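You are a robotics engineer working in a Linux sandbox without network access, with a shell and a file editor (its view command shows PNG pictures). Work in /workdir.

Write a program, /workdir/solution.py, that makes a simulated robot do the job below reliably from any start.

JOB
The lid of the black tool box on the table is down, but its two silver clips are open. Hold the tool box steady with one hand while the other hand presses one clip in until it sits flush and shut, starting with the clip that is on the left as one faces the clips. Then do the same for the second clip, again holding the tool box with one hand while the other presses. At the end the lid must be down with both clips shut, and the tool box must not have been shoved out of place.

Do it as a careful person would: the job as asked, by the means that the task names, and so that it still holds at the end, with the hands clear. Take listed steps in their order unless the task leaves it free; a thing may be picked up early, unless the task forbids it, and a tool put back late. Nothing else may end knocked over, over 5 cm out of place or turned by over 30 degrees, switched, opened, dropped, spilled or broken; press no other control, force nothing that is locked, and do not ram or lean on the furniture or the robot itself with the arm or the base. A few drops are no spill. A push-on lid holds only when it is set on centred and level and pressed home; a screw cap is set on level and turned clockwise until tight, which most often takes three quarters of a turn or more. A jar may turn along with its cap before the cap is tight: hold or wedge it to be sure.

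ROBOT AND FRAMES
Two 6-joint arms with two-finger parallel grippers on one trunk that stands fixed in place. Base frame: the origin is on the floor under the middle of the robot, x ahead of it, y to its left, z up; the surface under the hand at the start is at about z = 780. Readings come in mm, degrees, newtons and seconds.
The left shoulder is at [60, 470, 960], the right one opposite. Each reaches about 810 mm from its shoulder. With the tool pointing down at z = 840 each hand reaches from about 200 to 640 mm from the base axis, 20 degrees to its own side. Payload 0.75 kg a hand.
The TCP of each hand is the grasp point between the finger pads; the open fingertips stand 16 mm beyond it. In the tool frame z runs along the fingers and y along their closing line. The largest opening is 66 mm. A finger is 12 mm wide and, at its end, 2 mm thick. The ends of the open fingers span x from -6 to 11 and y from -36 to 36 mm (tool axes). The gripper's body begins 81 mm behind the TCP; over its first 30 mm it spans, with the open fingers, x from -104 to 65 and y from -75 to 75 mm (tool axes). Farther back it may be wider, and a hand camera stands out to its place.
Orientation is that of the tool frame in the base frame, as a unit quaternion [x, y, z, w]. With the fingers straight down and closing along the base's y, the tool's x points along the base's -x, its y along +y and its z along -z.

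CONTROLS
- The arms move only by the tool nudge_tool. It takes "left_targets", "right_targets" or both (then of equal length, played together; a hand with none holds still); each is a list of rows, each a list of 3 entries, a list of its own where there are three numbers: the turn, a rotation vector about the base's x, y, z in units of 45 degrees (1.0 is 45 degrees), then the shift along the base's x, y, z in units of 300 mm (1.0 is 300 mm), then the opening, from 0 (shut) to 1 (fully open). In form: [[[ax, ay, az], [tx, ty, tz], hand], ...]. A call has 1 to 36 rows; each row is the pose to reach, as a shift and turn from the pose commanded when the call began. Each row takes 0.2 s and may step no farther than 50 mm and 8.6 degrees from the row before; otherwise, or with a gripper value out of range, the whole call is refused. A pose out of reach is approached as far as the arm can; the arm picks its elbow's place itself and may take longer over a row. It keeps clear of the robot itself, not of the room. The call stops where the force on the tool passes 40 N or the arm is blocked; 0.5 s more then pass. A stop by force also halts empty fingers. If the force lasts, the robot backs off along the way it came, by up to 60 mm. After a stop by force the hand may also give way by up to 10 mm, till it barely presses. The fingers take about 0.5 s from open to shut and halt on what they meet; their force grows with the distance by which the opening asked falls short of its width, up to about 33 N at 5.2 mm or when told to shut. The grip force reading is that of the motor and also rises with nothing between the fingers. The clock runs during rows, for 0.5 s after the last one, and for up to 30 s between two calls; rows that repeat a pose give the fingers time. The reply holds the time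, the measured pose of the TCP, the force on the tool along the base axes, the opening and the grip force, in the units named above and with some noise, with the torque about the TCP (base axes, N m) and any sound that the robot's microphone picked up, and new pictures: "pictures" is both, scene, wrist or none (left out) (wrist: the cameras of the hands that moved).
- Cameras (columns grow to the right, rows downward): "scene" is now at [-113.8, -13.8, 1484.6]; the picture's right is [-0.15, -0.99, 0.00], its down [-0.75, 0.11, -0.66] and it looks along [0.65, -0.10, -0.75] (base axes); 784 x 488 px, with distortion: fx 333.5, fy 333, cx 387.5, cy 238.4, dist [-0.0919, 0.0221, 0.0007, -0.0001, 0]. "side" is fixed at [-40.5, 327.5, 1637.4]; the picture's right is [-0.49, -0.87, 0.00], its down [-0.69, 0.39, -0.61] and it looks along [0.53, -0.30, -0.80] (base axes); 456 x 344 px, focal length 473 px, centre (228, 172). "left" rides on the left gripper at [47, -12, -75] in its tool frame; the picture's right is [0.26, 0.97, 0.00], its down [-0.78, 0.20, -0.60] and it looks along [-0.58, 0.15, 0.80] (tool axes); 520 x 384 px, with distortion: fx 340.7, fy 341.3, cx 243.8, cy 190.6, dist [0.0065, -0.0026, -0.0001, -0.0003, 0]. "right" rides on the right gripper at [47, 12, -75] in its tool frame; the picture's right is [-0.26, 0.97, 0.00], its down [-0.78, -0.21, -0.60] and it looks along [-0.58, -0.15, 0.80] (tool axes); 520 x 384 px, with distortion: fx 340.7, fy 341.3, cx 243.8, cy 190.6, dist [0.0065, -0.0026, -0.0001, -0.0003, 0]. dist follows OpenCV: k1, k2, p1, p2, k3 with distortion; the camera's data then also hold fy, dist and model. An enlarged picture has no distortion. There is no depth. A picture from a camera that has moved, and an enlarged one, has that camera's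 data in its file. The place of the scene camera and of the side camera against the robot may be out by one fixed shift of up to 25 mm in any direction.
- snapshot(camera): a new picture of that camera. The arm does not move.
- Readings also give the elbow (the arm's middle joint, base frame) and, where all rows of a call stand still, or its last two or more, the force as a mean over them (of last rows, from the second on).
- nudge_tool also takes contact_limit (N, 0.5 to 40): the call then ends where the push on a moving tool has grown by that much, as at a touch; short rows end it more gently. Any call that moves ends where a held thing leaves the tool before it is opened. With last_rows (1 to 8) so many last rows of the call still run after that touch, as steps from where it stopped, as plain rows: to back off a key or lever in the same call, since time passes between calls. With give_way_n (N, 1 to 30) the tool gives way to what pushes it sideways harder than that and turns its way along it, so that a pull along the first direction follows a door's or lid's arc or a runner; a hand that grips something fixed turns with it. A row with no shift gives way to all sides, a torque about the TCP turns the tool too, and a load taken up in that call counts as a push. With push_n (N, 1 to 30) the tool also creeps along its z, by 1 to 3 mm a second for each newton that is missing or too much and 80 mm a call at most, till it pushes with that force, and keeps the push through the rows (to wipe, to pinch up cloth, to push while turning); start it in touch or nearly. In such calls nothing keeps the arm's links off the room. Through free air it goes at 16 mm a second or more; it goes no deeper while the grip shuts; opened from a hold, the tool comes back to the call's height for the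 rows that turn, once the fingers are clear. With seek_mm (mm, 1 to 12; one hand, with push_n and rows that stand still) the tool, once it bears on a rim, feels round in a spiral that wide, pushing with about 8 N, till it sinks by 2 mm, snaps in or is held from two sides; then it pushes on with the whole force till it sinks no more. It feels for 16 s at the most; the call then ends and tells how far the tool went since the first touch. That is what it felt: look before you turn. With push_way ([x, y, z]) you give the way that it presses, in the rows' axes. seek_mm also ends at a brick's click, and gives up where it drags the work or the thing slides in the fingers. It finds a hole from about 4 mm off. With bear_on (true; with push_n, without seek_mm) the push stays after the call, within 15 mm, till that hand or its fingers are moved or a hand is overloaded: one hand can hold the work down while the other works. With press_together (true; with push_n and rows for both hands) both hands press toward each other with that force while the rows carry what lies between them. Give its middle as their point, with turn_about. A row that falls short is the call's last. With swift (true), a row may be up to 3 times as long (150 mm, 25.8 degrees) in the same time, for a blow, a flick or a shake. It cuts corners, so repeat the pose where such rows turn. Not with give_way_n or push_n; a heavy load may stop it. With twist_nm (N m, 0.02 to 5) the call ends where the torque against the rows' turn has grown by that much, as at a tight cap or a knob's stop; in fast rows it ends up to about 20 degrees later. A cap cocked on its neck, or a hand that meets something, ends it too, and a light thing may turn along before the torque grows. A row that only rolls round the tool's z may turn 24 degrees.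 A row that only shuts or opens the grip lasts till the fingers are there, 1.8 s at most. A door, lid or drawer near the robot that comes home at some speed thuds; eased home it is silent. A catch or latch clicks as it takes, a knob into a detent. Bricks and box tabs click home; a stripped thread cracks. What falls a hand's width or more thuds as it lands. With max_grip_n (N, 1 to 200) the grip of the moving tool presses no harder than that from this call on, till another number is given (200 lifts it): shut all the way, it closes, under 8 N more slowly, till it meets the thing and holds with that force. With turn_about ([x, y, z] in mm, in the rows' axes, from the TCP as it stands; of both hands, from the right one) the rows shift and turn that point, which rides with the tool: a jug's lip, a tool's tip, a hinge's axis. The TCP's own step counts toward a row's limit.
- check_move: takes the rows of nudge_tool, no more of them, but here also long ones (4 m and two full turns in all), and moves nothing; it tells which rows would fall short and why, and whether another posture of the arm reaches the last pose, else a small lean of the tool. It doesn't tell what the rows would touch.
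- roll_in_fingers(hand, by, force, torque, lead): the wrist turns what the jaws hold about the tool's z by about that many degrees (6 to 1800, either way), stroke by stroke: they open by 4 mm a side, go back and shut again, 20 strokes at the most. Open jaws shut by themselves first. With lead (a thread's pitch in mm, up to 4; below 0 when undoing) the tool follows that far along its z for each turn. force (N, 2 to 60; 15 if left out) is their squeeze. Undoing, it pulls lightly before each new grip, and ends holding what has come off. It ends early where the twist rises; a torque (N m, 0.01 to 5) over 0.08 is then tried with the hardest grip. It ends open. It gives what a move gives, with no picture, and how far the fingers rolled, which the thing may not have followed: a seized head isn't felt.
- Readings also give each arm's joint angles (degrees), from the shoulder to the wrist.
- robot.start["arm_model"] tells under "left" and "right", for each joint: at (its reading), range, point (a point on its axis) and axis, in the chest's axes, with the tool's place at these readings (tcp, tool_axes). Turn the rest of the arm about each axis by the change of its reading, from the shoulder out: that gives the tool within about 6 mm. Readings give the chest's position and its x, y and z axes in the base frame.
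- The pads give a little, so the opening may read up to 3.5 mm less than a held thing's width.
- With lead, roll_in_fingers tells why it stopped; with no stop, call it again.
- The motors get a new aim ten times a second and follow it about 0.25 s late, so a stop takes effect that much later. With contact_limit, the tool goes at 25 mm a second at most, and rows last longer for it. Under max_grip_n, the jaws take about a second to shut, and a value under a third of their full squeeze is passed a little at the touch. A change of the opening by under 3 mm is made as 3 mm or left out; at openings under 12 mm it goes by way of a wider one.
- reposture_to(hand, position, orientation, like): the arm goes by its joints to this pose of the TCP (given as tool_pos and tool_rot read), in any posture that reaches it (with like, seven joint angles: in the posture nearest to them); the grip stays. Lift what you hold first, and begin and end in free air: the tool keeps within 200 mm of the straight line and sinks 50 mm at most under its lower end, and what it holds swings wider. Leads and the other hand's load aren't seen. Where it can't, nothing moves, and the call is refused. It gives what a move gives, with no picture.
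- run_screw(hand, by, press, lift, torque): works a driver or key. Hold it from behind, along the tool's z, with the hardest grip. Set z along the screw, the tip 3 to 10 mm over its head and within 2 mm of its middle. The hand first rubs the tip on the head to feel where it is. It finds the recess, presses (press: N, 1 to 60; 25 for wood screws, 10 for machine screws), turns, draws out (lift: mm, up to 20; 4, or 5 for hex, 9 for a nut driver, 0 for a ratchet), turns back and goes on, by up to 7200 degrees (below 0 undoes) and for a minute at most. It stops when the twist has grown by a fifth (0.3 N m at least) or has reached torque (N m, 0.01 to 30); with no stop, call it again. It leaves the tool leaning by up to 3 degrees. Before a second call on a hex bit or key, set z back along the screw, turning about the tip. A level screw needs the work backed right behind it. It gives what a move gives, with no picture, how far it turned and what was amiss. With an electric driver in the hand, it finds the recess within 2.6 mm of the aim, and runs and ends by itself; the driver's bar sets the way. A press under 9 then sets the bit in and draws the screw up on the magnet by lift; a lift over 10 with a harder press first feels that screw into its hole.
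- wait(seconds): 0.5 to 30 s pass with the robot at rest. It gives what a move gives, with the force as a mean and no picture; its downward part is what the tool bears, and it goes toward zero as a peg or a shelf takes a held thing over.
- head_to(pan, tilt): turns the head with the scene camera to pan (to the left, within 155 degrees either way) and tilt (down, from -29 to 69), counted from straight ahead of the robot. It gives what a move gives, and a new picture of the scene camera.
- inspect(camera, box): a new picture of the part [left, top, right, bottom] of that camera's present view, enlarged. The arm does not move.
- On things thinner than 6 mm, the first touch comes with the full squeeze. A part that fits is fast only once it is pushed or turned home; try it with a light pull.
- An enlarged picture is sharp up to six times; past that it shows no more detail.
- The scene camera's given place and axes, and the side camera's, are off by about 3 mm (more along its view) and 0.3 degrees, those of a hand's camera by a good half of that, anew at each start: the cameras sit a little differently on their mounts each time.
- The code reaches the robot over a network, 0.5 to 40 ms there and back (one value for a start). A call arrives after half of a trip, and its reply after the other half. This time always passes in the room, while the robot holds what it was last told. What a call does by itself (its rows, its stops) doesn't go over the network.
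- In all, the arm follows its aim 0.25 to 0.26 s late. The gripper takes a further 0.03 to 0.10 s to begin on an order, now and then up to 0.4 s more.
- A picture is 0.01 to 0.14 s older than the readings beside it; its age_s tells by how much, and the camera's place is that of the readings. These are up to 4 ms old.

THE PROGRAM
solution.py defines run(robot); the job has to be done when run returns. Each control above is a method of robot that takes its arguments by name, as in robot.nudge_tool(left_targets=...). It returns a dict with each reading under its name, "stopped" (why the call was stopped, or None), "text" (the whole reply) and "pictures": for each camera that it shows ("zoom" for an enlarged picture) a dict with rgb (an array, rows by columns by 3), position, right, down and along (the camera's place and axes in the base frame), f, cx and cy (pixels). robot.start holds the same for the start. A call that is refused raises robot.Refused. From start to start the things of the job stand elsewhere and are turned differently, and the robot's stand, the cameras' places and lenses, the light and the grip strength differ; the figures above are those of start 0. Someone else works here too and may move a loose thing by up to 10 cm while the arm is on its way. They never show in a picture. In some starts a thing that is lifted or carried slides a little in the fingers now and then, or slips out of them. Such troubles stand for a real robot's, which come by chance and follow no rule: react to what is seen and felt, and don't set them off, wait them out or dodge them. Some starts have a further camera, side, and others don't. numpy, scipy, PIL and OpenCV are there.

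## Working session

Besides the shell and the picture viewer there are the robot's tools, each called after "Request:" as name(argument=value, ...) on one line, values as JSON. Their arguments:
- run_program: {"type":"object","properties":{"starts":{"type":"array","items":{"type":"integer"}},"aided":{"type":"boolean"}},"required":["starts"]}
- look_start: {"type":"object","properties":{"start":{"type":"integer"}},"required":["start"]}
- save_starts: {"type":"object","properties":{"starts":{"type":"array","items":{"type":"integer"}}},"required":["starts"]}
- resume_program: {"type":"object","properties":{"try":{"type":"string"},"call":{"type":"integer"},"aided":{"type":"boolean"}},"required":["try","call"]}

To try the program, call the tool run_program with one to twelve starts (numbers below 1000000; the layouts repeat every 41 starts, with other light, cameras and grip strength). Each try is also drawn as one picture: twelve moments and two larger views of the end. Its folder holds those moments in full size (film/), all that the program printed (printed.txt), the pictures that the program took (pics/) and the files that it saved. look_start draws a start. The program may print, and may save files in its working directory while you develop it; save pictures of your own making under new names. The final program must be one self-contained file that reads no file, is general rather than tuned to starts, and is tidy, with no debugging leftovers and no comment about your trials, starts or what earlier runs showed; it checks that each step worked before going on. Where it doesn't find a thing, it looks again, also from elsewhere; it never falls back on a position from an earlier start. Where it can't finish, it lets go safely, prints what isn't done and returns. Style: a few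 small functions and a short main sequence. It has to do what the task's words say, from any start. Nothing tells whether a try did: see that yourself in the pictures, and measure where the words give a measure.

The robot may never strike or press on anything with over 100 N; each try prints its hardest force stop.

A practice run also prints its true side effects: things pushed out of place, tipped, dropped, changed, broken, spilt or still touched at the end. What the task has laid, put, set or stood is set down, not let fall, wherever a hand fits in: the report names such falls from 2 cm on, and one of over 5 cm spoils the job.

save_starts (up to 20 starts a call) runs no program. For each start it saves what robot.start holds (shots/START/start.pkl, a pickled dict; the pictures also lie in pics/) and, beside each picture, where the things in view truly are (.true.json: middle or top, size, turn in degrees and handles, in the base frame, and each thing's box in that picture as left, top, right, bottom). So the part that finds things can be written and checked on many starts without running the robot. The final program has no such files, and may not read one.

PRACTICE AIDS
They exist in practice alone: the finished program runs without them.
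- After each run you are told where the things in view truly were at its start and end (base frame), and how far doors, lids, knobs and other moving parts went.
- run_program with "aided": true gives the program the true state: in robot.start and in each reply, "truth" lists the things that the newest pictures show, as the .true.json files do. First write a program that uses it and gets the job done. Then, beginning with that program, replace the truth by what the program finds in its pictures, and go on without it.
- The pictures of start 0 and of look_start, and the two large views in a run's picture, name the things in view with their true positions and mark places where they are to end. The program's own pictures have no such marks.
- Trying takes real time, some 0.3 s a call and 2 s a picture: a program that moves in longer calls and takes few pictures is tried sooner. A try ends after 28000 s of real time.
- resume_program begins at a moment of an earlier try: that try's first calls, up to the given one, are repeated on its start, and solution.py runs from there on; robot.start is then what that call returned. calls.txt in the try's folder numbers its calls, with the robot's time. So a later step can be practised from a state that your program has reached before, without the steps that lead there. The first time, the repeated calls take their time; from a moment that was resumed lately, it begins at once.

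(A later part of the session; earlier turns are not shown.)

```bash
cd /workdir; cat solution.py | head -420
```

```text
"""Shut the tool box's two clips, the left one first, while the other hand holds the box down.

Each clip is a hook that swings in the plane of the front face, up and over a pin on the lid.
Poses are 4 x 4 matrices in mm. A hand's pose is that of its fingertips. The box frame stands on
the table under the box's middle: x to the right as one faces the clips, y to the back, z up.
"""
from collections import namedtuple
from contextlib import suppress
from functools import lru_cache
from itertools import dropwhile, product

import cv2
import numpy as np
from numpy.linalg import inv, norm
from scipy.ndimage import distance_transform_edt
from scipy.spatial import cKDTree
from scipy.spatial.transform import Rotation

X, Y, Z = np.eye(3)
RANDOM = np.random.default_rng(0)

# The tool box. Parts are blocks (lowest corner, highest corner); those of a clip are the right one's, open.
TABLE_Z = 780.0
HALF_LENGTH, HALF_DEPTH, HEIGHT, SEAM, ROUNDING = 200.0, 104.5, 180.0, 124.0, 12.0
HANDLE_Z, HANDLE_RADIUS = 199.0, 6.0
LIFT_TAB = ([-34.5, -117.5, 126], [34.5, -104.5, 133.5])
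HINGE = ([90, 104.5, 118], [130, 110.5, 124])
PIN = ([106.5, -116.5, 134.5], [113.5, -104.5, 141.5])
PIVOT = np.array([110.0, -110.0, 98.0])
HOOK = (([104.5, -113, 81], [115.5, -107, 103.5]),      # root
        ([115.5, -113, 81], [155.5, -107, 87]),         # bar
        ([155.5, -113, 81], [162.5, -107, 104.5]),      # beak
        ([136.5, -126.5, 81], [153.5, -113, 87]))       # thumb tab
TAB_UNDERSIDE, TAB_WIDTH, TAB_DEPTH = np.array([145.0, -113.0, 81.0]), 17.0, 13.5
CLIP_MIDDLE = np.array([132.0, -112.0, 112.0])
SIDES = {"left": -1, "right": 1}
OPEN, SHUT = 0.0, 90.0                                  # degrees that a hook has swung up

# The robot.
SHOULDER = {"left": np.array([60.0, 470.0, 960.0]), "right": np.array([60.0, -470.0, 960.0])}
OTHER = {"left": "right", "right": "left"}
UPPER_ARM, FOREARM, HAND, TIP_BEYOND_TCP, JAW = 305.9, 300.0, 215.7, 16.0, 66.0
CAMERA = np.array([47.0, 0.0, -91.0])                   # a hand's camera, from the fingertips
FINGERS_END = np.array([[-1.7, -0.5, 0], [8.1, 0.5, 0]])            # two corners of the shut fingers' end
FINGERS_TAPER = np.array([[-0.38, -0.42, -1], [0.2, 0.42, -1]])     # and the way that their edges run from there
JOINT_RANGE = np.array([[-90, -80, 0, -160, 22, -160], [90, 75, 145, 160, 115, 160]])
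JOINT_LAG = np.array([0.15, 1.05, 0.4, 0, 0, 0])        # degrees that friction keeps a joint behind its command
REACH = 574.0                                           # shoulder to wrist; a straighter arm reads friction as a blow
PLATFORM = ([-400, -650, 0], [190, 650, 840])

# The work.
GOOD_FIT, CLIP_FIT = 0.36, 0.3                          # share of an outline that a picture must bear out
HOVER = 55.0                                            # the holding hand over the lid, before it bears down
HOLD_FORCE = 12.0
PRESSES = ((7, 1.5, 2), (11, 3, 3.5), (15, 3, 6.5))     # newtons, mm deeper in, degrees that a hook may seem short
GRIP_OPENING = 34.0
TWIST, SLACK, TURN_PER_MM = 14.0, 4.5, 0.25             # a box dragged by a twisting hand turns as it slides

Plan = namedtuple("Plan", "cost presser entry view hold")                  # poses in the box frame


class Trouble(Exception):
    """A step did not work out."""


# ---------------------------------------------------------------- poses and shapes

def pose(position=(0, 0, 0), axes=np.eye(3)):
    position, axes = np.asarray(position, float), np.asarray(axes, float)
    out = np.zeros(np.broadcast_shapes(position.shape[:-1], axes.shape[:-2]) + (4, 4))
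    out[..., :3, :3], out[..., :3, 3], out[..., 3, 3] = axes, position, 1
    return out


def turn(degrees):
    """The rotation matrices of rotation vectors."""
    degrees = np.asarray(degrees, float)
    return Rotation.from_rotvec(degrees.reshape(-1, 3), degrees=True).as_matrix().reshape(degrees.shape + (3,))


def about(axis, degrees):
    return turn(np.multiply.outer(degrees, axis))


def place(poses, points):
    return np.asarray(points, float) @ np.swapaxes(poses[..., :3, :3], -1, -2) + poses[..., None, :3, 3]


def moved(poses, shift=(0, 0, 0), degrees=(0, 0, 0)):
    """Poses shifted, and turned about their own origins, along the outer axes."""
    return pose(poses[..., :3, 3] + shift, turn(degrees) @ poses[..., :3, :3])


def change(start, end):
    """The shift and the turn for which moved(start, ...) is end."""
    spin = end[..., :3, :3] @ np.swapaxes(start[..., :3, :3], -1, -2)
    degrees = Rotation.from_matrix(spin.reshape(-1, 3, 3)).as_rotvec(degrees=True)
    return end[..., :3, 3] - start[..., :3, 3], degrees.reshape(spin.shape[:-1])


def line(start, end, step):
    """Poses from start to end, at most `step` mm and 5 degrees apart."""
    shift, degrees = change(start, end)
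    parts = np.linspace(0, 1, 2 + int(max(norm(shift) / step, norm(degrees) / 5)))[:, None]
    return moved(start, parts * shift, parts * degrees)


def polyline(corners, counts):
    """Rows that go evenly from each corner to the next in so many steps."""
    legs = [np.linspace(corners[..., i, :], corners[..., i + 1, :], count, endpoint=False, axis=-2)
            for i, count in enumerate(counts)]
    return np.concatenate(legs + [corners[..., -1:, :]], -2)


def mirror(side):
    return np.diag([side, 1.0, 1.0, 1.0])


def hook_frame(side, swing):
    """Takes the parts of the open right hook to the hook of that side, swung up by so much."""
    return mirror(side) @ pose(PIVOT, about(-Y, swing)) @ pose(-PIVOT)


def skin(block, step):
    """Points all over a block's faces."""
    low, high = np.array(block, float)
    grid = np.array(list(product(*[np.linspace(a, b, int((b - a) / step) + 2) for a, b in zip(low, high)])))
    return grid[((grid == low) | (grid == high)).any(1)]


@lru_cache
def hand_parts(opening):
    """The convex parts of a hand, amply sized, each as points on its faces, in the frame of the fingertips."""
    parts = []
    for side in (-1, 1):
        sections = [(depth, min(6 + 0.36 * depth, 28), min(2 + 0.4 * depth, 24)) for depth in range(0, 86, 12)]
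        parts.append(np.array([(x, side * (opening / 2 + y), -depth) for depth, wide, thick in sections
                               for x in (-wide, 0, wide) for y in (0, thick)]))
    blocks = (([-31, -75, -112], [30, 75, -85]), ([30, -22, -104], [65, 22, -80]),
              ([-108, -24, -152], [12, 24, -110]), ([-25, -30, -235], [25, 30, -150]))
    return parts + [skin(block, 24) for block in blocks]


def block_gap(points, block, rounding=0.0):
    low, high = np.array(block, float)
    out = np.abs(points - (low + high) / 2) - (high - low) / 2 + rounding
    return norm(np.maximum(out, 0), axis=-1) + np.minimum(out.max(-1), 0) - rounding


def box_gap(points):
    """How far points in the box frame are from the box and from a layer of air on the table."""
    shell = block_gap(points, ([-HALF_LENGTH, -HALF_DEPTH, -50], [HALF_LENGTH, HALF_DEPTH, HEIGHT]), ROUNDING)
    handle = block_gap(points, ([-77, -HANDLE_RADIUS, 0], [77, HANDLE_RADIUS, HANDLE_Z + HANDLE_RADIUS]))
    return np.minimum.reduce([shell, handle, points[..., 2] - 8])


# ---------------------------------------------------------------- arm kinematics

PARK = {hand: pose((240, 430 * np.sign(at[1]), 1154), about(Y, 180)) for hand, at in SHOULDER.items()}


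def forward(hand, joints):
    """The fingertips' pose, the elbow and the wrist.

    Joints: heading, upper arm from upright, elbow bend, forearm roll, wrist bend, hand roll.
    """
    heading, lean, bend, roll, pitch, spin = np.moveaxis(joints, -1, 0)
    upper = about(Z, heading) @ about(Y, lean)
    fore = upper @ about(Y, bend)
    axes = fore @ about(Z, roll) @ about(Y, pitch) @ about(Z, spin)
    elbow = SHOULDER[hand] + UPPER_ARM * upper[..., 2]
    wrist = elbow + FOREARM * fore[..., 2]
    return pose(wrist + HAND * axes[..., 2], axes), elbow, wrist


def inverse(hand, poses):
    """The joints for fingertip poses, and how far the wrist then is from the shoulder."""
    wrist = poses[..., :3, 3] - HAND * poses[..., :3, 2] - SHOULDER[hand]
    reach = norm(wrist, axis=-1)
    bend = np.arccos(np.clip((reach ** 2 - UPPER_ARM ** 2 - FOREARM ** 2) / (2 * UPPER_ARM * FOREARM), -1, 1))
    lean = np.arccos(wrist[..., 2] / reach) - np.arctan2(FOREARM * np.sin(bend), UPPER_ARM + FOREARM * np.cos(bend))
    heading, lean, bend = np.degrees([np.arctan2(wrist[..., 1], wrist[..., 0]), lean, bend])
    rest = np.swapaxes(about(Z, heading) @ about(Y, lean + bend), -1, -2) @ poses[..., :3, :3]
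    angles = np.degrees([np.arctan2(rest[..., 1, 2], rest[..., 0, 2]), np.arccos(np.clip(rest[..., 2, 2], -1, 1)),
                         np.arctan2(rest[..., 2, 1], -rest[..., 2, 0])])
    return np.stack([heading, lean, bend, *angles], -1), reach


def arm_parts(hand, tips, opening):
    """The convex parts of a whole arm in the base frame, each as points on its faces."""
    _, elbow, wrist = forward(hand, inverse(hand, tips)[0])
    ball = 34 * np.r_[np.eye(3), -np.eye(3)]
    links = [(np.linspace(start, end, 8, axis=-2)[..., None, :] + ball).reshape(elbow.shape[:-1] + (48, 3))
             for start, end in ((SHOULDER[hand], elbow), (elbow, wrist))]
    return [place(tips, part) for part in hand_parts(opening)] + links


def arm_points(hand, tips, opening):
    return np.concatenate(arm_parts(hand, tips, opening), -2)

# ---------------------------------------------------------------- finding the box in a picture

def outline_of_rod(start, end, radius, eye, facing=()):
    """The lines where sight grazes a rod; of a rounded edge, those on the quarter that `facing` spans."""
    start, end = np.array(start, float), np.array(end, float)
    along = (end - start) / norm(end - start)
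    toward = eye - start - along * ((eye - start) @ along)
    sine = min(radius / norm(toward), 1)
    toward /= norm(toward)
    outs = [toward * sine + side * np.cross(along, toward) * np.sqrt(1 - sine ** 2) for side in (-1, 1)]
    return [(start + radius * out, end + radius * out) for out in outs if all(out @ way >= 0 for way in facing)]


def outline_of_block(block, frame, eye):
    """The edges between a block's seen and unseen faces."""
    ends = np.array(block, float)
    eye = place(inv(frame), [eye])[0]
    seen = np.array([eye < ends[0], eye > ends[1]])
    lines = []
    for axis, i, j in product(range(3), (0, 1), (0, 1)):
        a, b = (axis + 1) % 3, (axis + 2) % 3
        if seen[i, a] != seen[j, b]:
            edge = ends.copy()
            edge[:, a], edge[:, b] = ends[i, a], ends[j, b]
            lines.append(place(frame, edge))
    return lines


def outline_of_shell(eye):
    a, b, c = HALF_LENGTH - ROUNDING, HALF_DEPTH - ROUNDING, HEIGHT - ROUNDING
    lines = outline_of_rod([-56, 0, HANDLE_Z], [56, 0, HANDLE_Z], HANDLE_RADIUS, eye) if eye[2] > HEIGHT else []
    for s in (-1, 1):
        lines += outline_of_rod([-a, s * b, c], [a, s * b, c], ROUNDING, eye, (s * Y, Z))
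        lines += outline_of_rod([s * a, -b, c], [s * a, b, c], ROUNDING, eye, (s * X, Z))
        for t in (-1, 1):
            lines += outline_of_rod([s * a, t * b, 15], [s * a, t * b, c], ROUNDING, eye, (s * X, t * Y))
        if eye[2] > HEIGHT:
            lines += outline_of_rod([s * 60, 0, HANDLE_Z - 3], [s * 69, 0, HEIGHT], HANDLE_RADIUS, eye)
        for height in (SEAM, 3):
            if s * eye[1] > HALF_DEPTH + 20:
                lines.append(([-a, s * HALF_DEPTH, height], [a, s * HALF_DEPTH, height]))
            if s * eye[0] > HALF_LENGTH + 20:
                lines.append(([s * HALF_LENGTH, -b, height], [s * HALF_LENGTH, b, height]))
    return lines


def hidden_by(block, frame, points, eye):
    low, high = np.array(block, float)
    points, eye = place(inv(frame), points), place(inv(frame), [eye])
    with np.errstate(divide="ignore", invalid="ignore"):
        crossings = np.sort([(low + 0.3 - points) / (eye - points), (high - 0.3 - points) / (eye - points)], 0)
    return np.maximum(crossings[0].max(1), 0) < np.minimum(crossings[1].min(1), 1)


def sample(lines, step):
    """Points along lines: rows of position and direction."""
    rows = [np.zeros((0, 6))]
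    for start, end in np.array(lines, float):
        count = max(round(norm(end - start) / step), 1)
        points = start + np.outer((np.arange(count) + 0.5) / count, end - start)
        rows.append(np.c_[points, np.tile((end - start) / norm(end - start), (count, 1))])
    return np.concatenate(rows)


def hook_blocks(side, swing):
    return [(block, hook_frame(side, swing)) for block in HOOK]


def edges_of_blocks(blocks, eye, step):
    edges = sample([edge for block, frame in blocks for edge in outline_of_block(block, frame, eye)], step)
    shell = ([-HALF_LENGTH + 3, -HALF_DEPTH, 0], [HALF_LENGTH - 3, HALF_DEPTH, HEIGHT - 6])
    hidden = [hidden_by(block, frame, edges[:, :3], eye) for block, frame in blocks + [(shell, np.eye(4))]]
    return edges[~np.any(hidden, 0)]


def edges_of_fittings(eye, swings, step):
    blocks = [(LIFT_TAB, np.eye(4))] + [(part, mirror(side)) for part in (PIN, HINGE) for side in (-1, 1)]
    return edges_of_blocks(blocks + [block for hook in swings.items() for block in hook_blocks(*hook)], eye, step)


def whole_box(step, swings=()):
    """Gives what shows of the box from a place in its frame, with the hooks in `swings` (side: degrees)."""
    return lambda eye: np.r_[sample(outline_of_shell(eye), step), edges_of_fittings(eye, dict(swings), step / 3)]


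def lid_alone(eye):
    edges = sample(outline_of_shell(eye), 3)
    return edges[edges[:, 2] > HEIGHT - ROUNDING]


class View:
    """A picture's edges, sorted by direction, for matching the box's outline against them."""
    DIRECTIONS = 12

    def __init__(self, picture, in_the_way=()):
        self.camera = pose(picture["position"], np.c_[picture["right"], picture["down"], picture["along"]])
        self.focal = np.array([picture["f"], picture.get("fy", picture["f"])])
        self.centre = np.array([picture["cx"], picture["cy"]]) - 0.5
        rgb = np.ascontiguousarray(picture["rgb"], np.uint8)
        if "dist" in picture:
            lens = np.array([[self.focal[0], 0, self.centre[0]], [0, self.focal[1], self.centre[1]], [0, 0, 1]])
            rgb = cv2.undistort(rgb, lens, np.array(picture["dist"], float))
        self.rgb = rgb
        self.free = np.pad(np.ones(np.subtract(rgb.shape[:2], 8), np.uint8), 4)
        for part in in_the_way:
            part = place(inv(self.camera), part)
            if (part[:, 2] > 10).sum() > 2:
                cv2.fillConvexPoly(self.free, cv2.convexHull(self.pixels(part[part[:, 2] > 10]).astype(np.int32)), 0)
        self.free = cv2.erode(self.free, np.ones((7, 7), np.uint8)).astype(bool)
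        self.find_edges()

    def find_edges(self):
        log = np.log(self.rgb.astype(np.float32) + 20)
        grey = log.mean(2, keepdims=True)
        channels = np.dstack([cv2.GaussianBlur(grey, (0, 0), 1.1), 2 * cv2.GaussianBlur(log - grey, (0, 0), 1.6)])
        dy, dx = np.gradient(channels, axis=(0, 1))
        doubled = ((dx + 1j * dy) ** 2).sum(2)
        strength, across = np.sqrt(np.abs(doubled)), np.angle(doubled) / 2
        grain = cv2.medianBlur(np.clip(2000 * strength, 0, 255).astype(np.uint8), 41) / 2000
        floor = np.maximum(2.5 * np.minimum(1.2 * grain, np.median(strength)), 0.006)
        slopes = [np.clip(100 * strength / floor * way(across), -3e4, 3e4).astype(np.int16) for way in (np.cos, np.sin)]
        self.edge = (cv2.Canny(*slopes, 90, 150, L2gradient=True) > 0) & self.free
        self.weight = strength / (strength + floor)
        self.nearest = np.array([
            distance_transform_edt(~(self.edge & (np.cos(2 * (across - angle)) > 0.83)), None, False, True)[::-1]
            for angle in np.arange(self.DIRECTIONS) * np.pi / self.DIRECTIONS], np.int16).transpose(0, 2, 3, 1)

    def pixels(self, points):
        return points[..., :2] / np.maximum(points[..., 2:], 1) * self.focal + self.centre

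    def window(self, box):
        """The part of the picture around the box: left, top, right, bottom."""
        pixels = self.pixels(place(inv(self.camera) @ box, list(product((-225, 225), (-145, 145), (0, 215)))))
        return np.clip([pixels.min(0), pixels.max(0)], 0, self.free.shape[::-1]).astype(int).ravel().tolist()

    def eye(self, box):
        return (inv(box) @ self.camera)[:3, 3]

    def match(self, boxes, edges):
        """For each pose and edge point: its place, normal, way to the nearest like edge, visibility and weight."""
        boxes = inv(self.camera) @ boxes
        points = place(boxes, edges[:, :3])
        pixels = self.pixels(points)
        along = self.pixels(place(boxes, edges[:, :3] + edges[:, 3:])) - pixels
        across = np.arctan2(along[..., 0], -along[..., 1])
        column, row = np.moveaxis(np.clip(pixels + 0.5, 0, np.subtract(self.free.shape[::-1], 1)).astype(int), -1, 0)
        found = self.nearest[np.round(across / np.pi * self.DIRECTIONS).astype(int) % self.DIRECTIONS, row, column]
        seen = self.free[row, column] & (points[..., 2] > 40)
        normals = np.stack([np.cos(across), np.sin(across)], -1)
        return points, normals, found - pixels, seen, self.weight[found[..., 1], found[..., 0]]

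    def support(self, boxes, edges, tolerance):
        """How much of the edges the picture bears out, and how many of their points are in sight."""
        _, _, miss, seen, weight = self.match(boxes, edges)
        return (seen * weight * np.exp(-(miss ** 2).sum(-1) / (2 * tolerance ** 2))).sum(-1), seen.sum(-1)

    def share(self, box, edges, tolerance=1.5):
        borne_out, seen = self.support(box, edges, tolerance)
        return borne_out / (seen + 5)

    def score(self, boxes, edges, tolerance):
        borne_out, seen = self.support(boxes, edges, tolerance)
        return borne_out - 0.2 * seen

    def snap(self, boxes, edges, tolerances, guess, spread):
        """Pulls poses onto the picture's edges; `spread` (6 x 6) is how far they may be from the guess."""
        stiffness = inv(spread @ spread.T)
        for tolerance in tolerances:
            points, normals, miss, seen, weight = self.match(boxes, edges)
            depth = np.maximum(points[..., 2:], 40)
            slope = normals * self.focal / depth
            slope = np.concatenate([slope, -(slope * points[..., :2] / depth).sum(-1, keepdims=True)], -1)
            slope = slope @ self.camera[:3, :3].T
            levers = edges[:, :3] @ np.swapaxes(boxes[:, :3, :3], 1, 2)
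            rows = np.concatenate([slope, np.radians(np.cross(levers, slope))], -1)
            weight = seen * weight / (1 + (miss ** 2).sum(-1) / tolerance ** 2) ** 2 / (2 * tolerance) ** 2
            weighted = np.swapaxes(rows * weight[..., None], 1, 2)
            pull = weighted @ (miss * normals).sum(-1, keepdims=True)
            pull += stiffness @ np.concatenate(change(boxes, guess), -1)[..., None]
            step = np.linalg.solve(weighted @ rows + stiffness, pull)[..., 0]
            boxes = moved(boxes, step[:, :3], step[:, 3:])
        return boxes

    def fit(self, guess, spread, outline, tries):
        """The box's pose near a guess, its score, and the share of its outline that the picture bears out."""
        edges = outline(self.eye(guess))
        offsets = RANDOM.normal(size=(tries, 6)) * RANDOM.uniform(0.1, 1.3, (tries, 1)) @ spread.T
        boxes = moved(guess, offsets[:, :3], offsets[:, 3:])
        scores = np.concatenate([self.score(boxes[i:i + 200], edges[::3], 7) for i in range(0, tries, 200)])
        boxes = boxes[np.argsort(-scores)[:tries // 50]]
        for tolerances in ((12, 9, 7, 5, 4, 3, 2, 2), (7, 5, 4, 3, 2, 2)):
            boxes = self.snap(boxes, edges, tolerances, guess, spread)
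            box = boxes[np.argmax(self.score(boxes, edges, 1.5))]
            edges = outline(self.eye(box))
            boxes = moved(box, np.outer(np.arange(-48, 49, 4), box[:3, 0]))     # long edges leave this way loose
        box = self.snap(box[None], edges, (3, 3, 2, 2, 1.5, 1.5), guess, spread)[0]
        return box, self.score(box, edges, 1.5), self.share(box, edges)


def standing(x, y, yaw):
    return pose(np.stack(np.broadcast_arrays(x, y, TABLE_Z), -1), about(Z, yaw))


def upright_spread(mm, degrees, height=8):
    return np.diag([mm, mm, height, 0.2, 0.2, degrees])


def level(box):
    return standing(box[0, 3], box[1, 3], np.degrees(np.arctan2(box[1, 0], box[0, 0])))


def near(box, other, mm, degrees):
    shift, spin = change(box, other)
    return norm(shift) < mm and norm(spin) < degrees


def search_table(view):
    """The best fit of the box anywhere on the table, whichever way it faces."""
    found = []
    for y, yaw in product(range(-375, 451, 75), range(0, 180, 4)):
```

```bash
cd /workdir; sed -n 420,760p solution.py
```

```text
    for y, yaw in product(range(-375, 451, 75), range(0, 180, 4)):
        edges = sample(outline_of_shell(view.eye(standing(520, y, yaw))), 20)
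        boxes = standing(*np.array(list(product(range(280, 780, 11), range(y - 33, y + 34, 11)))).T, yaw)
        scores = view.score(boxes, edges, 3)
        found.append((scores.max(), boxes[scores.argmax()]))
    found.sort(key=lambda candidate: -candidate[0])
    fits = [view.fit(box, upright_spread(8, 2), whole_box(10), 100) for _, box in found[:12]]
    return max(fits, key=lambda fit: fit[1])


def face_the_right_way(view, box, swings):
    """Of the box and the box turned round, the one whose clips and hinges are where the picture has them."""
    ways = []
    for guess in (box, moved(box, degrees=180 * Z)):
        fitted = view.fit(guess, upright_spread(3, 1), whole_box(8, swings), 200)[0]
        edges = edges_of_fittings(view.eye(fitted), swings, 2)
        ways.append((view.share(fitted, edges[np.abs(edges[:, 3]) < 0.5]), fitted))
    return max(ways, key=lambda way: way[0])[1]


def read_swing(view, box, side):
    """How far a hook has swung up, and the share of its outline that the picture bears out there."""
    swings = np.arange(OPEN - 6, SHUT + 9, 1.5)
    outlines = [edges_of_blocks(hook_blocks(side, swing), view.eye(box), 1.5) for swing in swings]
    best = np.argmax([view.score(box, edges, 2) for edges in outlines])
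    return swings[best], view.share(box, outlines[best], 2)

# ---------------------------------------------------------------- planning

@lru_cache
def attitudes(most_lean, step):
    """Ways to hold a hand with its fingers at most so far from straight down."""
    angles = [(heading, 180 - lean, spin) for lean in range(0, most_lean + 1, step) for spin in range(0, 360, 20)
              for heading in np.linspace(0, 360, 1 + int(360 / step * np.sin(np.radians(lean))), endpoint=False)]
    return Rotation.from_euler("ZYZ", angles, degrees=True).as_matrix()


def strain(hand, tips, reach_limit=REACH):
    """How awkward poses are for an arm; infinite where it can't take them."""
    joints, reach = inverse(hand, tips)
    spare = np.minimum(joints - JOINT_RANGE[0], JOINT_RANGE[1] - joints).min(-1)
    cost = 0.4 * np.maximum(reach - 520, 0) + np.maximum(15 - spare, 0) + 0.03 * np.abs(joints[..., [3, 5]]).sum(-1)
    return np.where((spare > 0) & (reach < reach_limit), cost, np.inf)


def room(hand, tips, opening, box):
    """The gap that an arm keeps from the box, table and platform, even if the hand leans a little off its reading."""
    points = arm_points(hand, tips, opening)
    gap = np.minimum(box_gap(place(inv(box), points)), block_gap(points, PLATFORM))
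    return (gap - 0.08 * np.minimum(norm(points - tips[..., None, :3, 3], axis=-1), 200)).min(-1)


def shortfall(value, least, wanted):
    """A cost: nothing from `wanted` up, infinite under `least`."""
    return np.where(value < least, np.inf, np.maximum(wanted - value, 0))


def cheapest(costs, count):
    order = np.argsort(costs)[:count]
    return order[np.isfinite(costs[order])]


def finger_points(axes):
    """Points, from the fingertips, on that part of the shut fingers which is near enough the box to meet a tab."""
    rim = polyline(np.array([(1, 1, 0), (1, 0, 0), (0, 0, 0), (0, 1, 0), (1, 1, 0)]), (4, 4, 4, 4))[1:]
    ends, grain = [(low + rim * (high - low)) @ np.swapaxes(axes, -1, -2) for low, high in (FINGERS_END, FINGERS_TAPER)]
    within = ends[..., 1:2] - ends[..., 1:2].max(-2, keepdims=True) + TAB_DEPTH
    lengths = np.clip(within / np.maximum(-grain[..., 1:2], 0.01), 0, 60)
    return np.concatenate([ends + part * lengths * grain for part in np.linspace(0, 1, 12)], -2)


def stroke(axes, side, swings):
    """Fingertip poses in the box frame that come in under a hook's tab and carry it through these swings.

    The part of the fingers that leads the way is kept a little inside the tab's middle, as it tends to slip outward.
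    """
    points, places = finger_points(axes), []
    for swing, margin in [(swings[0], 9)] + [(swing, 0) for swing in swings]:
        frame = hook_frame(side, swing)
        along, inward, ahead = np.moveaxis(points @ frame[:3, :3], -1, 0)
        middle = np.average(along, -1, np.exp(ahead / 3))[..., None] + 3.8
        lead = (ahead - 3 * np.maximum(np.abs(along - middle) - TAB_WIDTH / 2 - margin, 0)).max(-1)
        touch = np.stack([middle[..., 0], inward.max(-1), lead + margin], -1)
        places.append(place(frame, TAB_UNDERSIDE - touch[..., None, :])[..., 0, :])
    return pose(np.stack([places[0] - 25 * Y] + places, -2), axes[..., None, :, :])


@lru_cache
def stroke_options(side):
    """The strokes that keep off the box; they cost more where the hook rides high on the fingers or may slip off."""
    axes, swings = attitudes(84, 6), (OPEN, 45, SHUT)
    strokes = stroke(axes[axes[:, 1, 2] > 0], side, swings)
    strokes = strokes[strokes[:, 1, 2, 3] > 18]
    strokes = strokes[box_gap(place(strokes[:, 1], np.concatenate(hand_parts(0)))).min(-1) > 4]
    tabs = [place(hook_frame(side, swing), [TAB_UNDERSIDE])[0] for swing in swings]
    outward = np.maximum(side * strokes[:, 0, 0, 2] - 0.25, 0)
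    return strokes, 0.8 * norm(strokes[:, 2:, :3, 3] - tabs, axis=-1).mean(-1) + 30 * outward


def plan_view(hand, box, spot, facing, work, reach_limit=REACH, nearest=150):
    """A pose much like `work` that has a spot on the box in sight between the open fingers, and its cost."""
    count = 600
    turns = RANDOM.normal(size=(count, 3)) * RANDOM.uniform(0, 14, (count, 1))
    distance = RANDOM.uniform(nearest, nearest + 70, count)
    axes = turn(turns) @ work[:3, :3]
    sight = about(-Y, RANDOM.uniform(24, 46, count))[..., 2]
    tips = pose(place(box, [spot])[0] - (axes @ (CAMERA + distance[:, None] * sight)[..., None])[..., 0], axes)
    squarely = np.degrees(np.arcsin((axes @ sight[..., None])[..., 0] @ box[:3, :3] @ -facing))
    twist = np.abs(inverse(hand, tips)[0] - inverse(hand, work)[0]).max(-1)
    cost = (strain(hand, tips, reach_limit) + 0.4 * norm(turns, axis=1) + 0.04 * distance + shortfall(-twist, -50, -25)
            + 0.7 * shortfall(squarely, 18, 45) + 1.5 * shortfall(room(hand, tips, JAW, box), 20, 35))
    return tips[cost.argmin()], cost.min()


def plan_holds(hand, box):
    """Poses with the fingertips on the lid, the best first, and their costs."""
    spots = np.array([(x, y, HEIGHT) for x, y in product(range(-150, 151, 50), (-52, 0, 52)) if y or abs(x) > 100])
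    axes = attitudes(45, 15)[::2]
    tips = pose(place(box, spots)[:, None], axes).reshape(-1, 4, 4)
    cost = np.add.outer(0.03 * np.abs(spots[:, 0]), 0.5 * np.degrees(np.arccos(-axes[:, 2, 2]))).ravel()
    cost += np.maximum(strain(hand, tips), strain(hand, moved(tips, HOVER * Z)))
    order = cheapest(cost, 1500)[::3]
    order = order[room(hand, moved(tips[order], 15 * Z), 0, box) > 12]
    return tips[order], cost[order]


def plan_surveys(box):
    """Hands, the better one first, each with a pose well off the box from which its camera takes in most of it."""
    options = []
    for hand, shoulder in SHOULDER.items():
        x, y, _ = box[:3, 3] - shoulder
        facing_it = forward(hand, np.array([np.degrees(np.arctan2(y, x)), 10, 65, 0, 85, 0]))[0]
        options.append((hand, *plan_view(hand, box, HANDLE_Z * Z, Z, facing_it, nearest=320)))
    return [options[i][:2] for i in cheapest(np.array([cost for *_, cost in options]), 2)]


def plan_clip(box, side, offsets, reach_limit=REACH):
    """Which hand presses that clip, how, from where it looks, and where the other one holds; None if out of reach."""
    strokes, ride = stroke_options(side)
    plans = []
    for hand, holder in OTHER.items():
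        here, there = moved(box, offsets[hand]), moved(box, offsets[holder])
        cost = ride + strain(hand, here @ strokes, reach_limit).max(-1) + RANDOM.uniform(0, 3, len(ride))
        order = cheapest(cost, 900)
        gaps = room(hand, here @ strokes[order], 0, here)
        cost = cost[order] + 3 * shortfall(gaps[:, 1:].min(-1), -6, 4) + 0.5 * shortfall(gaps[:, 0], -30, 0)
        best = cheapest(cost, 60)[::6]
        holds, hold_cost = plan_holds(holder, there) if len(best) else ([], [])
        for tips, stroke_cost in zip(here @ strokes[order[best]], cost[best]) if len(holds) else ():
            view, view_cost = plan_view(hand, here, CLIP_MIDDLE * (side, 1, 1), -Y, tips[0], reach_limit)
            taken = cKDTree(np.concatenate([*arm_points(hand, tips, 0), arm_points(hand, view, JAW)]) - offsets[hand])
            apart = taken.query(arm_points(holder, holds, 0) - offsets[holder], distance_upper_bound=110)[0].min(-1)
            total = stroke_cost + 0.5 * view_cost + hold_cost + 0.5 * shortfall(apart, 55, 110)
            plans.append(Plan(total.min(), hand, *inv(here) @ [tips[0], view], inv(there) @ holds[total.argmin()]))
    return min((plan for plan in plans if np.isfinite(plan.cost)), key=lambda plan: plan.cost, default=None)


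def off_platform(boxes):
    """How far the box's nearest corner is from the robot's platform."""
    corners = list(product((-HALF_LENGTH, HALF_LENGTH), (-HALF_DEPTH - 10, HALF_DEPTH), (0,)))
    return place(boxes, corners)[..., 0].min(-1) - PLATFORM[1][0]


def slides_freely(box, goal):
    """Whether the box keeps off the platform on its way to a goal; one that stands at it has to move away."""
    gaps = off_platform(line(box, goal, 20))
    wanted = np.clip(gaps[0] - 8, -3, 15)
    return (gaps >= np.linspace(min(gaps[0], wanted), wanted, len(gaps))).all()


def plan_grip(box, goal):
    """The hand, and its pose in the box frame, to take the box to a goal by its handle; None if there is none.

    The fingers lean along the handle, which gives them the purchase to turn it.
    """
    leans = np.array(list(product((-16, -8, 0, 8, 16), (-50, -43, -36, 36, 43, 50), (0, 180))))
    axes = about(X, leans[:, 0]) @ about(Y, 180 + leans[:, 1]) @ about(Z, leans[:, 2])
    grips = pose(HANDLE_Z * Z + axes[..., 2] * (HEIGHT + 4 - HANDLE_Z) / axes[:, 2:, 2], axes)
    ahead = moved(goal, degrees=TWIST * np.sign(change(box, goal)[1][2]) * Z)
    options = []
    for hand in SHOULDER:
        cost = strain(hand, line(box, ahead, 30)[:, None] @ grips, REACH + 12).max(0)
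        cost = np.maximum(cost, strain(hand, box @ grips @ pose(-30 * Z), REACH + 12))
        cost += 0.6 * np.abs(leans[:, 0]) + np.abs(np.abs(leans[:, 1]) - 45) + RANDOM.uniform(0, 3, len(cost))
        cost += shortfall(room(hand, box @ grips @ pose(-35 * Z), GRIP_OPENING, box), 0, 5)
        options += [(cost[i], hand, grips[i]) for i in cheapest(cost, 1)]
    return min(options, key=lambda option: option[0])[1:] if options else None


def plan_swivel(box, home, side, offsets):
    """The place nearest to its home where the box has that clip within reach, even if it is set a little short."""
    ways = about(Z, np.r_[45, 68, 90:271:30, 292, 315])[..., 0]
    shifts = [0 * X] + [mm * way for mm in (20, 40, 60, 80) for way in ways]
    options = [(max(abs(degrees) / 30, norm(shift) / 50) + abs(degrees) / 200 + norm(shift) / 200,
                moved(home, shift, degrees * Z), moved(home, shift + 3 * X, (degrees - 2 * np.sign(degrees)) * Z))
               for degrees in range(-54, 55, 3) for shift in shifts]
    for _, goal, short in sorted(options, key=lambda option: option[0]):
        if not near(box, goal, 12, 4) and slides_freely(box, goal):
            in_reach = all(plan_clip(at, side, offsets, REACH - 8) for at in (short, goal))
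            if in_reach and plan_grip(box, goal) and plan_grip(goal, home):
                return goal
    raise Trouble("the clip is out of both hands' reach")


def plan_route(hand, start, goal, opening, box, other_arm):
    """Poses along which an arm gets from start to goal by its joints, well clear of the box and the other arm."""
    ends = inverse(hand, np.array([start, goal]))[0]
    count = 150
    detours = RANDOM.normal((0, -14, 0, 0, 0, 0), (7, 12, 14, 10, 12, 8), (count, 2, 6))
    vias = ends + detours * RANDOM.uniform(0, 1.6, (count, 2, 1))
    vias = np.clip(vias, JOINT_RANGE[0] + 30 * np.eye(6)[2], JOINT_RANGE[1])
    corners = np.concatenate([np.tile(ends[0], (count, 1, 1)), vias, np.tile(ends[1], (count, 1, 1))], 1)
    tips, _, wrists = forward(hand, polyline(corners, (6, 14, 8))[:, 1:-1])
    cost = 0.03 * np.abs(np.diff(corners, axis=1)).sum((1, 2))
    cost += 0.1 * shortfall(norm((wrists - SHOULDER[hand])[..., :2], axis=-1).min(1), 70, 150)
    gaps = np.array([room(hand, route, opening, box) for route in tips])
    least = min(room(hand, np.array([start, goal]), opening, box).min() - 3, 25)
    cost += (0.1 * shortfall(gaps, least, 70)).sum(1)
    order = cheapest(cost, 40)
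    apart = cKDTree(other_arm).query(arm_points(hand, tips[order], opening), distance_upper_bound=100)[0].min(-1)
    cost = cost[order] + (0.1 * shortfall(apart, 30, 100)).sum(1)
    if not np.isfinite(cost).any():
        raise Trouble(f"the {hand} arm has no free way")
    route = forward(hand, polyline(corners[order[cost.argmin()]], (100, 300, 100)))[0]
    shifts, turns = change(route[:-1], route[1:])
    rows = np.cumsum(np.maximum(norm(shifts, axis=1) / 24, norm(turns, axis=1) / 5))
    return route[np.r_[np.searchsorted(rows, np.arange(0, rows[-1])), -1]]

# ---------------------------------------------------------------- moving and looking

class Rig:
    """The robot, and what is known so far of the box."""

    def __init__(self, robot):
        self.robot, self.reading = robot, robot.start
        self.opening = {hand: JAW for hand in SHOULDER}
        self.lag = {hand: np.zeros(6) for hand in SHOULDER}
        self.offsets = {hand: np.zeros(3) for hand in SHOULDER}
        self.leans = {hand: np.eye(4) for hand in SHOULDER}
        self.swings = {side: OPEN for side in SIDES.values()}
        self.scene_shift = np.zeros(3)
        self.box = self.home = None
        self.front_seen = False

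    def call(self, control, **arguments):
        try:
            reply = getattr(self.robot, control)(**arguments)
        except self.robot.Refused as refusal:
            raise Trouble(f"{control} was refused: {refusal}") from refusal
        self.reading = reply if "left_tool_pos" in reply else self.reading
        return reply

    def tip(self, hand):
        axes = Rotation.from_quat(self.reading[f"{hand}_tool_rot"]).as_matrix()
        return pose(self.reading[f"{hand}_tool_pos"], axes) @ pose(TIP_BEYOND_TCP * Z)

    def joints(self, hand):
        return inverse(hand, self.tip(hand))[0]

    def bearing(self, hand):
        return bool(self.reading.get(f"{hand}_still pressing with"))

    def command(self, hand, tips, **options):
        """Shifts and turns a hand's command as these poses do from the first one on."""
        tcps = tips @ pose(-TIP_BEYOND_TCP * Z)
        for first in range(0, len(tcps) - 1, 24):
            shifts, turns = change(tcps[first], tcps[first + 1:first + 25])
            rows = [[(degrees / 45).tolist(), (shift / 300).tolist(), self.opening[hand] / JAW]
                    for shift, degrees in zip(shifts, turns)]
            stopped = self.call("nudge_tool", **{f"{hand}_targets": rows}, **options)["stopped"]
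            if stopped or norm(change(self.tip(hand), tips[first + len(rows)])[0]) > 70:
                self.lag[hand] = np.zeros(6)
                raise Trouble(f"the {hand} hand was held up ({stopped})")

    def follow(self, hand, tips):
        """Takes a hand along poses that begin where it is. A joint that turns back first takes up its lag."""
        joints = inverse(hand, tips)[0]
        lag, commands = self.lag[hand], [joints[0]]
        for before, after in zip(joints, joints[1:]):
            needed = np.where(np.abs(after - before) > 0.06, np.sign(after - before) * JOINT_LAG, lag)
            if np.abs(needed - lag).max() > 0.5:
                commands.append(before + needed - self.lag[hand])
            lag = needed
            commands.append(after + lag - self.lag[hand])
        self.command(hand, forward(hand, np.array(commands))[0])
        stuck = np.abs(self.joints(hand) - joints[0]) < 0.15
        self.lag[hand] = np.clip(lag + stuck * (joints[-1] - joints[0]), -JOINT_LAG, JOINT_LAG)

    def push(self, hand, tips, force, way, **options):
        """Takes a hand along poses while it creeps on the given way till it pushes with that force."""
        before = self.joints(hand)
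        self.command(hand, tips, push_n=force, push_way=list(map(float, way)), **options)
        went = self.joints(hand) - before
        self.lag[hand] = np.where(np.abs(went) > 0.3, np.sign(went) * JOINT_LAG, self.lag[hand])

    def still(self, hand, rows):
        return np.tile(self.tip(hand), (rows + 1, 1, 1))

    def set_opening(self, hand, opening):
        if opening != self.opening[hand]:
            self.opening[hand] = opening
            self.command(hand, self.still(hand, 3))

    def settle(self, hand, goal, within, step=12, tries=5):
        """Goes straight to a pose, making up for what the soft joints leave over."""
        for _ in range(tries):
            shift, degrees = change(self.tip(hand), goal)
            if norm(shift) < within and norm(degrees) < 2:
                return
            self.follow(hand, line(self.tip(hand), goal, step))
        if norm(change(self.tip(hand), goal)[0]) > within + 8:
            raise Trouble(f"the {hand} hand does not get to its place")

    def sweep(self, hand, tips):
        """Goes through poses in short steps, never back to one that it has passed. Tells whether it got through."""
        in_vain = 0
        for before, tip in zip(tips, tips[1:]):
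            way = change(before, tip)[0] / norm(change(before, tip)[0])
            while (behind := change(self.tip(hand), tip)[0] @ way) > 2.5:
                self.follow(hand, line(self.tip(hand), tip, 12))
                in_vain = in_vain + behind if change(self.tip(hand), tip)[0] @ way > behind - 1.5 else 0
                if in_vain > 12:
                    return False
        return True

    def travel(self, hand, goal, opening):
        self.set_opening(hand, opening)
        if norm(change(self.tip(hand), goal)[0]) > 25:
            other = arm_points(OTHER[hand], self.tip(OTHER[hand]), self.opening[OTHER[hand]])
            self.follow(hand, plan_route(hand, self.tip(hand), goal, opening, self.box_for(hand), other))
        self.settle(hand, goal, 8)

    def park(self, hand):
        if self.box is not None:
            return self.travel(hand, PARK[hand], self.opening[hand])
        shift = change(self.tip(hand), PARK[hand])[0]
        self.settle(hand, moved(self.tip(hand), shift * (0.2, 0.2, 0.45)), 10, 24)
        self.settle(hand, PARK[hand], 10, 24)

    def view(self, camera, window=None):
        """A new picture, or an enlarged part of one, with the arms masked out."""
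```

```bash
cd /workdir; sed -n 760,1070p solution.py
```

```text
        """A new picture, or an enlarged part of one, with the arms masked out."""
        if window:
            picture = self.call("inspect", camera=camera, box=window)["pictures"]["zoom"]
        else:
            picture = self.call("snapshot", camera=camera)["pictures"][camera]
        arms = {hand: arm_parts(hand, self.tip(hand), self.opening[hand]) for hand in SHOULDER}
        if camera == "scene":
            return View({**picture, "position": picture["position"] + self.scene_shift}, arms["left"] + arms["right"])
        return View(picture, arms[camera][:2] + arms[OTHER[camera]])

    def locate(self):
        """Looks where the box is now."""
        view = self.view("scene")
        box, _, share = view.fit(self.box, upright_spread(45, 9, 1), whole_box(8), 5000)
        if share < GOOD_FIT:
            box, _, share = search_table(view)
            box = box if box[:3, 0] @ self.box[:3, 0] > 0 else moved(box, degrees=180 * Z)
        if share < GOOD_FIT:
            raise Trouble("the box is not in sight")
        self.box = level(box)

    def disturbed(self):
        """Whether someone else has moved the box since the last look; if so, it now belongs where they put it."""
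        before = self.box
        self.locate()
        if near(before, self.box, 12, 4):
            return False
        self.home = self.box @ inv(before) @ self.home
        return True

    def expect_unmoved(self):
        if self.disturbed():
            raise Trouble("the box has been moved")

    def box_for(self, hand):
        """Where the box is by that hand's readings."""
        return moved(self.box, self.offsets[hand])

    def fit_by_hand(self, hand, view, outline, doubt=12):
        """Fits the box in a hand's picture. That hand's readings lean by some degrees about its tip."""
        guess, spread = self.box_for(hand), np.diag([doubt, doubt, 10, 3.5, 3.5, 3.5])
        spread[:3, 3:] = np.radians(3.5) * np.cross(np.eye(3), change(self.tip(hand), guess)[0]).T
        return view.fit(guess, spread, outline, 15000)

    def learn(self, hand, seen):
        """Notes how far a hand's readings are off, by where its camera has just seen the box."""
        tip = self.tip(hand)
        true = self.box @ inv(seen) @ tip
        self.offsets[hand], self.leans[hand] = change(true, tip)[0], pose(axes=true[:3, :3].T @ tip[:3, :3])

    def see_lid(self, hand):
        """Tells whether a hand's camera finds the box from above, and learns from the least surprising good fit."""
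        view, tip = self.view(hand), self.tip(hand)
        fits = [self.fit_by_hand(hand, view, outline, 20) for outline in (lid_alone, whole_box(4, self.swings))]
        enough = max(GOOD_FIT, *(0.8 * share for *_, share in fits))
        good = [seen for seen, _, share in fits if share > enough]
        if good:
            self.learn(hand, min(good, key=lambda seen: norm(change(self.box_for(hand) @ inv(seen) @ tip, tip)[0])))
        return bool(good)

    def aim(self, hand, tips):
        """What a hand that has just seen the box must read to have these poses in the box frame."""
        return self.box_for(hand) @ tips @ self.leans[hand]

# ---------------------------------------------------------------- the job

def find_box(rig):
    """Finds the box and its front with the scene camera, turning the head if need be."""
    for pan, tilt in ((0, 48), (20, 45), (-20, 45), (0, 58)):
        rig.call("head_to", pan=pan, tilt=tilt)
        view = rig.view("scene")
        box, _, share = search_table(view)
        if share > GOOD_FIT:
            rig.scene_shift[2] += TABLE_Z - box[2, 3]
            rig.box = rig.home = level(face_the_right_way(rig.view("scene", view.window(box)), level(box), rig.swings))
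            return rig.locate()
    raise Trouble("the box is not in sight")


def align_scene_camera(rig):
    """Has a hand look down on the box to learn how far off the scene camera's stated place is."""
    for hand, lookout in plan_surveys(rig.box):
        rig.travel(hand, lookout, JAW)
        rig.expect_unmoved()
        seen = rig.see_lid(hand)
        rig.park(hand)
        if seen:
            error = rig.offsets[hand] * (0.8, 0.8, 0)       # the rest is likelier the hand's own
            rig.scene_shift += error
            rig.box, rig.home, rig.offsets[hand] = moved(rig.box, error), moved(rig.home, error), np.zeros(3)
            return


def take_handle(rig, hand, grip):
    view, cost = plan_view(hand, rig.box_for(hand), HANDLE_Z * Z, Z, rig.box @ grip)
    if not np.isfinite(cost):
        raise Trouble("the handle can't be seen from close by")
    rig.travel(hand, view, JAW)
    rig.expect_unmoved()
    if not rig.see_lid(hand):
        raise Trouble(f"the {hand} camera does not find the handle")
    goal = rig.aim(hand, grip)
    rig.set_opening(hand, GRIP_OPENING)
    rig.settle(hand, goal @ pose(-35 * Z), 3)
    rig.settle(hand, moved(goal, 5 * Z), 3)
    rig.push(hand, rig.still(hand, 6), 3, -Z)
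    rig.set_opening(hand, 0)
    if not 6 < rig.reading[f"{hand}_grip_width"] < 20:
        raise Trouble("the fingers missed the handle")


def drag(rig, hand, held, shift, twist):
    """Moves the hand that has the handle across, twisted ahead of the box, bearing down so that the lid stays shut.

    Gives how much farther the command has gone than the hand.
    """
    slip = change(rig.box @ held, rig.tip(hand))[1][2]
    goal = moved(rig.box, shift, (twist - slip) * Z) @ inv(rig.box) @ rig.tip(hand)
    goal[:3, :3] = about(Z, twist) @ (rig.box @ held)[:3, :3]
    lead = np.zeros(3)
    for _ in range(4):
        goal[2, 3] = rig.tip(hand)[2, 3]
        if near(rig.tip(hand), goal, 3, 2.5):
            break
        rig.push(hand, line(rig.tip(hand), goal, 7), 3, -Z)
        lead += change(rig.tip(hand), goal)[0] * (1, 1, 0)
    return lead


def next_shift(rig, hand, held, goal):
    """Toward the goal; or, since the box turns only while it slides, to one side of it while some turn is missing."""
    shift, degrees = change(rig.box, goal)
    shift[0] = max(shift[0], min(off_platform(rig.home), -5) - off_platform(rig.box))
    if norm(shift) < 10 and abs(degrees[2]) > 2:
        swing = np.clip(abs(degrees[2]) / TURN_PER_MM / 2, 8, 25)
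        asides = moved(goal, np.outer((-swing - 8, -swing, swing, swing + 8), rig.box[:3, 1]))
        cost = (norm(change(asides, rig.home)[0], axis=1) + 5 * np.maximum(15 - off_platform(asides), 0)
                + 3 * np.maximum(inverse(hand, asides @ held)[1] - REACH, 0)
                + 2 * norm(change(asides, goal)[0], axis=1) + shortfall(norm(change(asides, rig.box)[0], axis=1), 8, 8))
        shift = change(rig.box, asides[cost.argmin()])[0]
    return shift * min(1, 45 / norm(shift))


def slide_box(rig, goal):
    """Slides and turns the box to a goal by its handle."""
    plan = plan_grip(rig.box, goal)
    if not plan:
        raise Trouble("the handle is out of reach")
    hand, grip = plan
    take_handle(rig, hand, grip)
    rig.locate()
    held, lead = inv(rig.box) @ rig.tip(hand), np.zeros(3)
    for _ in range(16):
        if near(rig.box, goal, 5, 2):
            break
        shift, missing = next_shift(rig, hand, held, goal), change(rig.box, goal)[1][2]
        twist = missing + np.clip(2 * missing, -SLACK, SLACK)
        lead += drag(rig, hand, held, 0 * X, np.clip(twist, -TWIST, TWIST))
        most = TWIST + 0.6 * TURN_PER_MM * norm(shift)
        lead += drag(rig, hand, held, shift, np.clip(twist, -most, most))
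        rig.locate()
    rig.push(hand, line(rig.tip(hand), moved(rig.tip(hand), -lead), 7), 3, -Z)
    drag(rig, hand, held, 0 * X, 0)
    withdraw(rig)
    rig.locate()


def bear_down(rig, hand):
    """Has a hand on the lid press down and stay so, unless it still does; a stop by force ends that."""
    if not rig.bearing(hand):
        rig.push(hand, rig.still(hand, 12), HOLD_FORCE, -Z, bear_on=True)
    if not rig.bearing(hand):
        raise Trouble("the holding hand does not press on the lid")


def hold_box(rig, hand, hold):
    """Sets the shut fingers on the lid and holds the box down with them."""
    spot = rig.box_for(hand) @ hold
    rig.travel(hand, moved(spot, HOVER * Z), 0)
    rig.expect_unmoved()
    rig.settle(hand, moved(spot, 18 * Z), 4)
    bear_down(rig, hand)
    if not near(rig.tip(hand), spot, 32, 10):
        raise Trouble("the holding hand is not on the lid")
    rig.expect_unmoved()


def check_clip(rig, hand, side):
    """Reads a hook's swing with a hand's camera."""
    view = rig.view(hand)

    @lru_cache
    def fit(swing):
        return rig.fit_by_hand(hand, view, whole_box(4, {**rig.swings, side: swing}))

    fits = [fit(read_swing(view, fit(swing)[0], side)[0]) for swing in (OPEN, 45, 69, SHUT)]
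    seen = max(fits, key=lambda found: found[1])[0]
    swing, share = read_swing(view, seen, side)
    if share < CLIP_FIT:
        if not rig.front_seen:
            rig.box, rig.home = moved(rig.box, degrees=180 * Z), moved(rig.home, degrees=180 * Z)
        raise Trouble("the clip is not in sight")
    rig.swings[side], rig.front_seen = swing, True
    rig.learn(hand, seen)


def look_at_clip(rig, plan, side):
    """Brings the pressing hand before the clip, and once more where its readings prove to be well off."""
    hand = plan.presser
    rig.travel(hand, rig.box_for(hand) @ plan.view, JAW)
    rig.expect_unmoved()
    check_clip(rig, hand, side)
    if not near(rig.tip(hand), rig.aim(hand, plan.view), 20, 8):
        rig.settle(hand, rig.aim(hand, plan.view), 6)
        check_clip(rig, hand, side)


def press(rig, plan, side, force, deeper):
    """Comes in under the hook's tab, carries the hook up and over, presses it home and goes back to look."""
    hand, front, home = plan.presser, -rig.box[:3, 1], -side * rig.box[:3, 0]
    swings = np.linspace(min(rig.swings[side], SHUT - 15), SHUT - 6, 9)
    outside, *path = rig.aim(hand, moved(stroke(plan.entry[:3, :3], side, swings), deeper * Y))
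    lookout = rig.tip(hand)
    rig.set_opening(hand, 0)
    rig.settle(hand, moved(outside, 8 * Z + 8 * front), 5)
    for tip in (outside, moved(outside, -12 * front), path[0]):
        rig.settle(hand, tip, 2.8, tries=3)
    with suppress(Trouble):                             # the next look tells how far the hook has gone
        if rig.sweep(hand, path):
            behind = change(rig.tip(hand), path[-1])[0] @ home
            rig.follow(hand, line(rig.tip(hand), moved(path[-1], (3 - behind) * home), 12))
            rig.push(hand, rig.still(hand, 10), force, home)
    rig.settle(hand, moved(rig.tip(hand), 8 * (front - home)), 4)
    rig.settle(hand, moved(rig.tip(hand), 20 * front), 5)
    rig.settle(hand, lookout, 6)
    rig.set_opening(hand, JAW)
    check_clip(rig, hand, side)


def bring_in_reach(rig, side):
    """Gives a plan for that clip; where no hand can get at it, the box is turned first."""
    def plan():
        return plan_clip(rig.box, side, rig.offsets) or plan_clip(rig.box, side, rig.offsets)

    rig.disturbed()
    if not (found := plan()):
        slide_box(rig, plan_swivel(rig.box, rig.home, side, rig.offsets))
        if not (found := plan()):
            raise Trouble("the clip is out of reach")
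    return found


def shut_clip(rig, side):
    plan = bring_in_reach(rig, side)
    hold_box(rig, OTHER[plan.presser], plan.hold)
    look_at_clip(rig, plan, side)
    for force, deeper, doubt in PRESSES:
        if rig.swings[side] < SHUT - 1:
            bear_down(rig, OTHER[plan.presser])
            press(rig, plan, side, force, deeper)
        if rig.swings[side] > SHUT - doubt:
            withdraw(rig)
            return rig.locate()
    raise Trouble("the clip does not go home")


def put_box_back(rig):
    if rig.home is not None:
        rig.disturbed()
        if not near(rig.box, rig.home, 10, 3.5):
            slide_box(rig, rig.home)
        if not near(rig.box, rig.home, 10, 3.5):
            raise Trouble("the box is not back in its place")


def withdraw(rig):
    """Lets go, takes each hand off the box, up from the lid or else back along its fingers, and parks both."""
    for hand in sorted(SHOULDER, key=lambda hand: rig.tip(hand)[2, 3]):
        tip = rig.tip(hand)
        over_lid = tip[2, 3] - rig.offsets[hand][2] > TABLE_Z + HEIGHT - 25
        if over_lid and rig.opening[hand] == 0 and rig.reading[f"{hand}_grip_width"] > 5:
            rig.set_opening(hand, GRIP_OPENING + 8)
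        if rig.box is not None and room(hand, tip, rig.opening[hand], rig.box_for(hand)) < 15:
            away = Z if over_lid else -tip[:3, 2]
            with suppress(Trouble):
                rig.settle(hand, moved(tip, 45 * away), 10, tries=2)
        rig.park(hand)


def persist(rig, what, step, *arguments):
    """Tries a step till it has worked, with the hands clear between tries."""
    for _ in range(5):
        try:
            step(rig, *arguments)
            return True
        except Trouble as trouble:
            print(f"{what}: {trouble}")
        with suppress(Trouble):
            withdraw(rig)
    return False


def run(robot):
    rig = Rig(robot)
    steps = [("parking the arms", withdraw), ("finding the box", find_box), ("looking at the box", align_scene_camera)]
    steps += [(f"shutting the {name} clip", shut_clip, side) for name, side in SIDES.items()]
    left_over = [step[0] for step in dropwhile(lambda step: persist(rig, *step), steps)]
    if not persist(rig, "putting the box back", put_box_back):
        left_over.append("putting the box back")
    print("Not done: " + ", ".join(left_over) if left_over else "Both clips are shut and the box is in its place.")
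```

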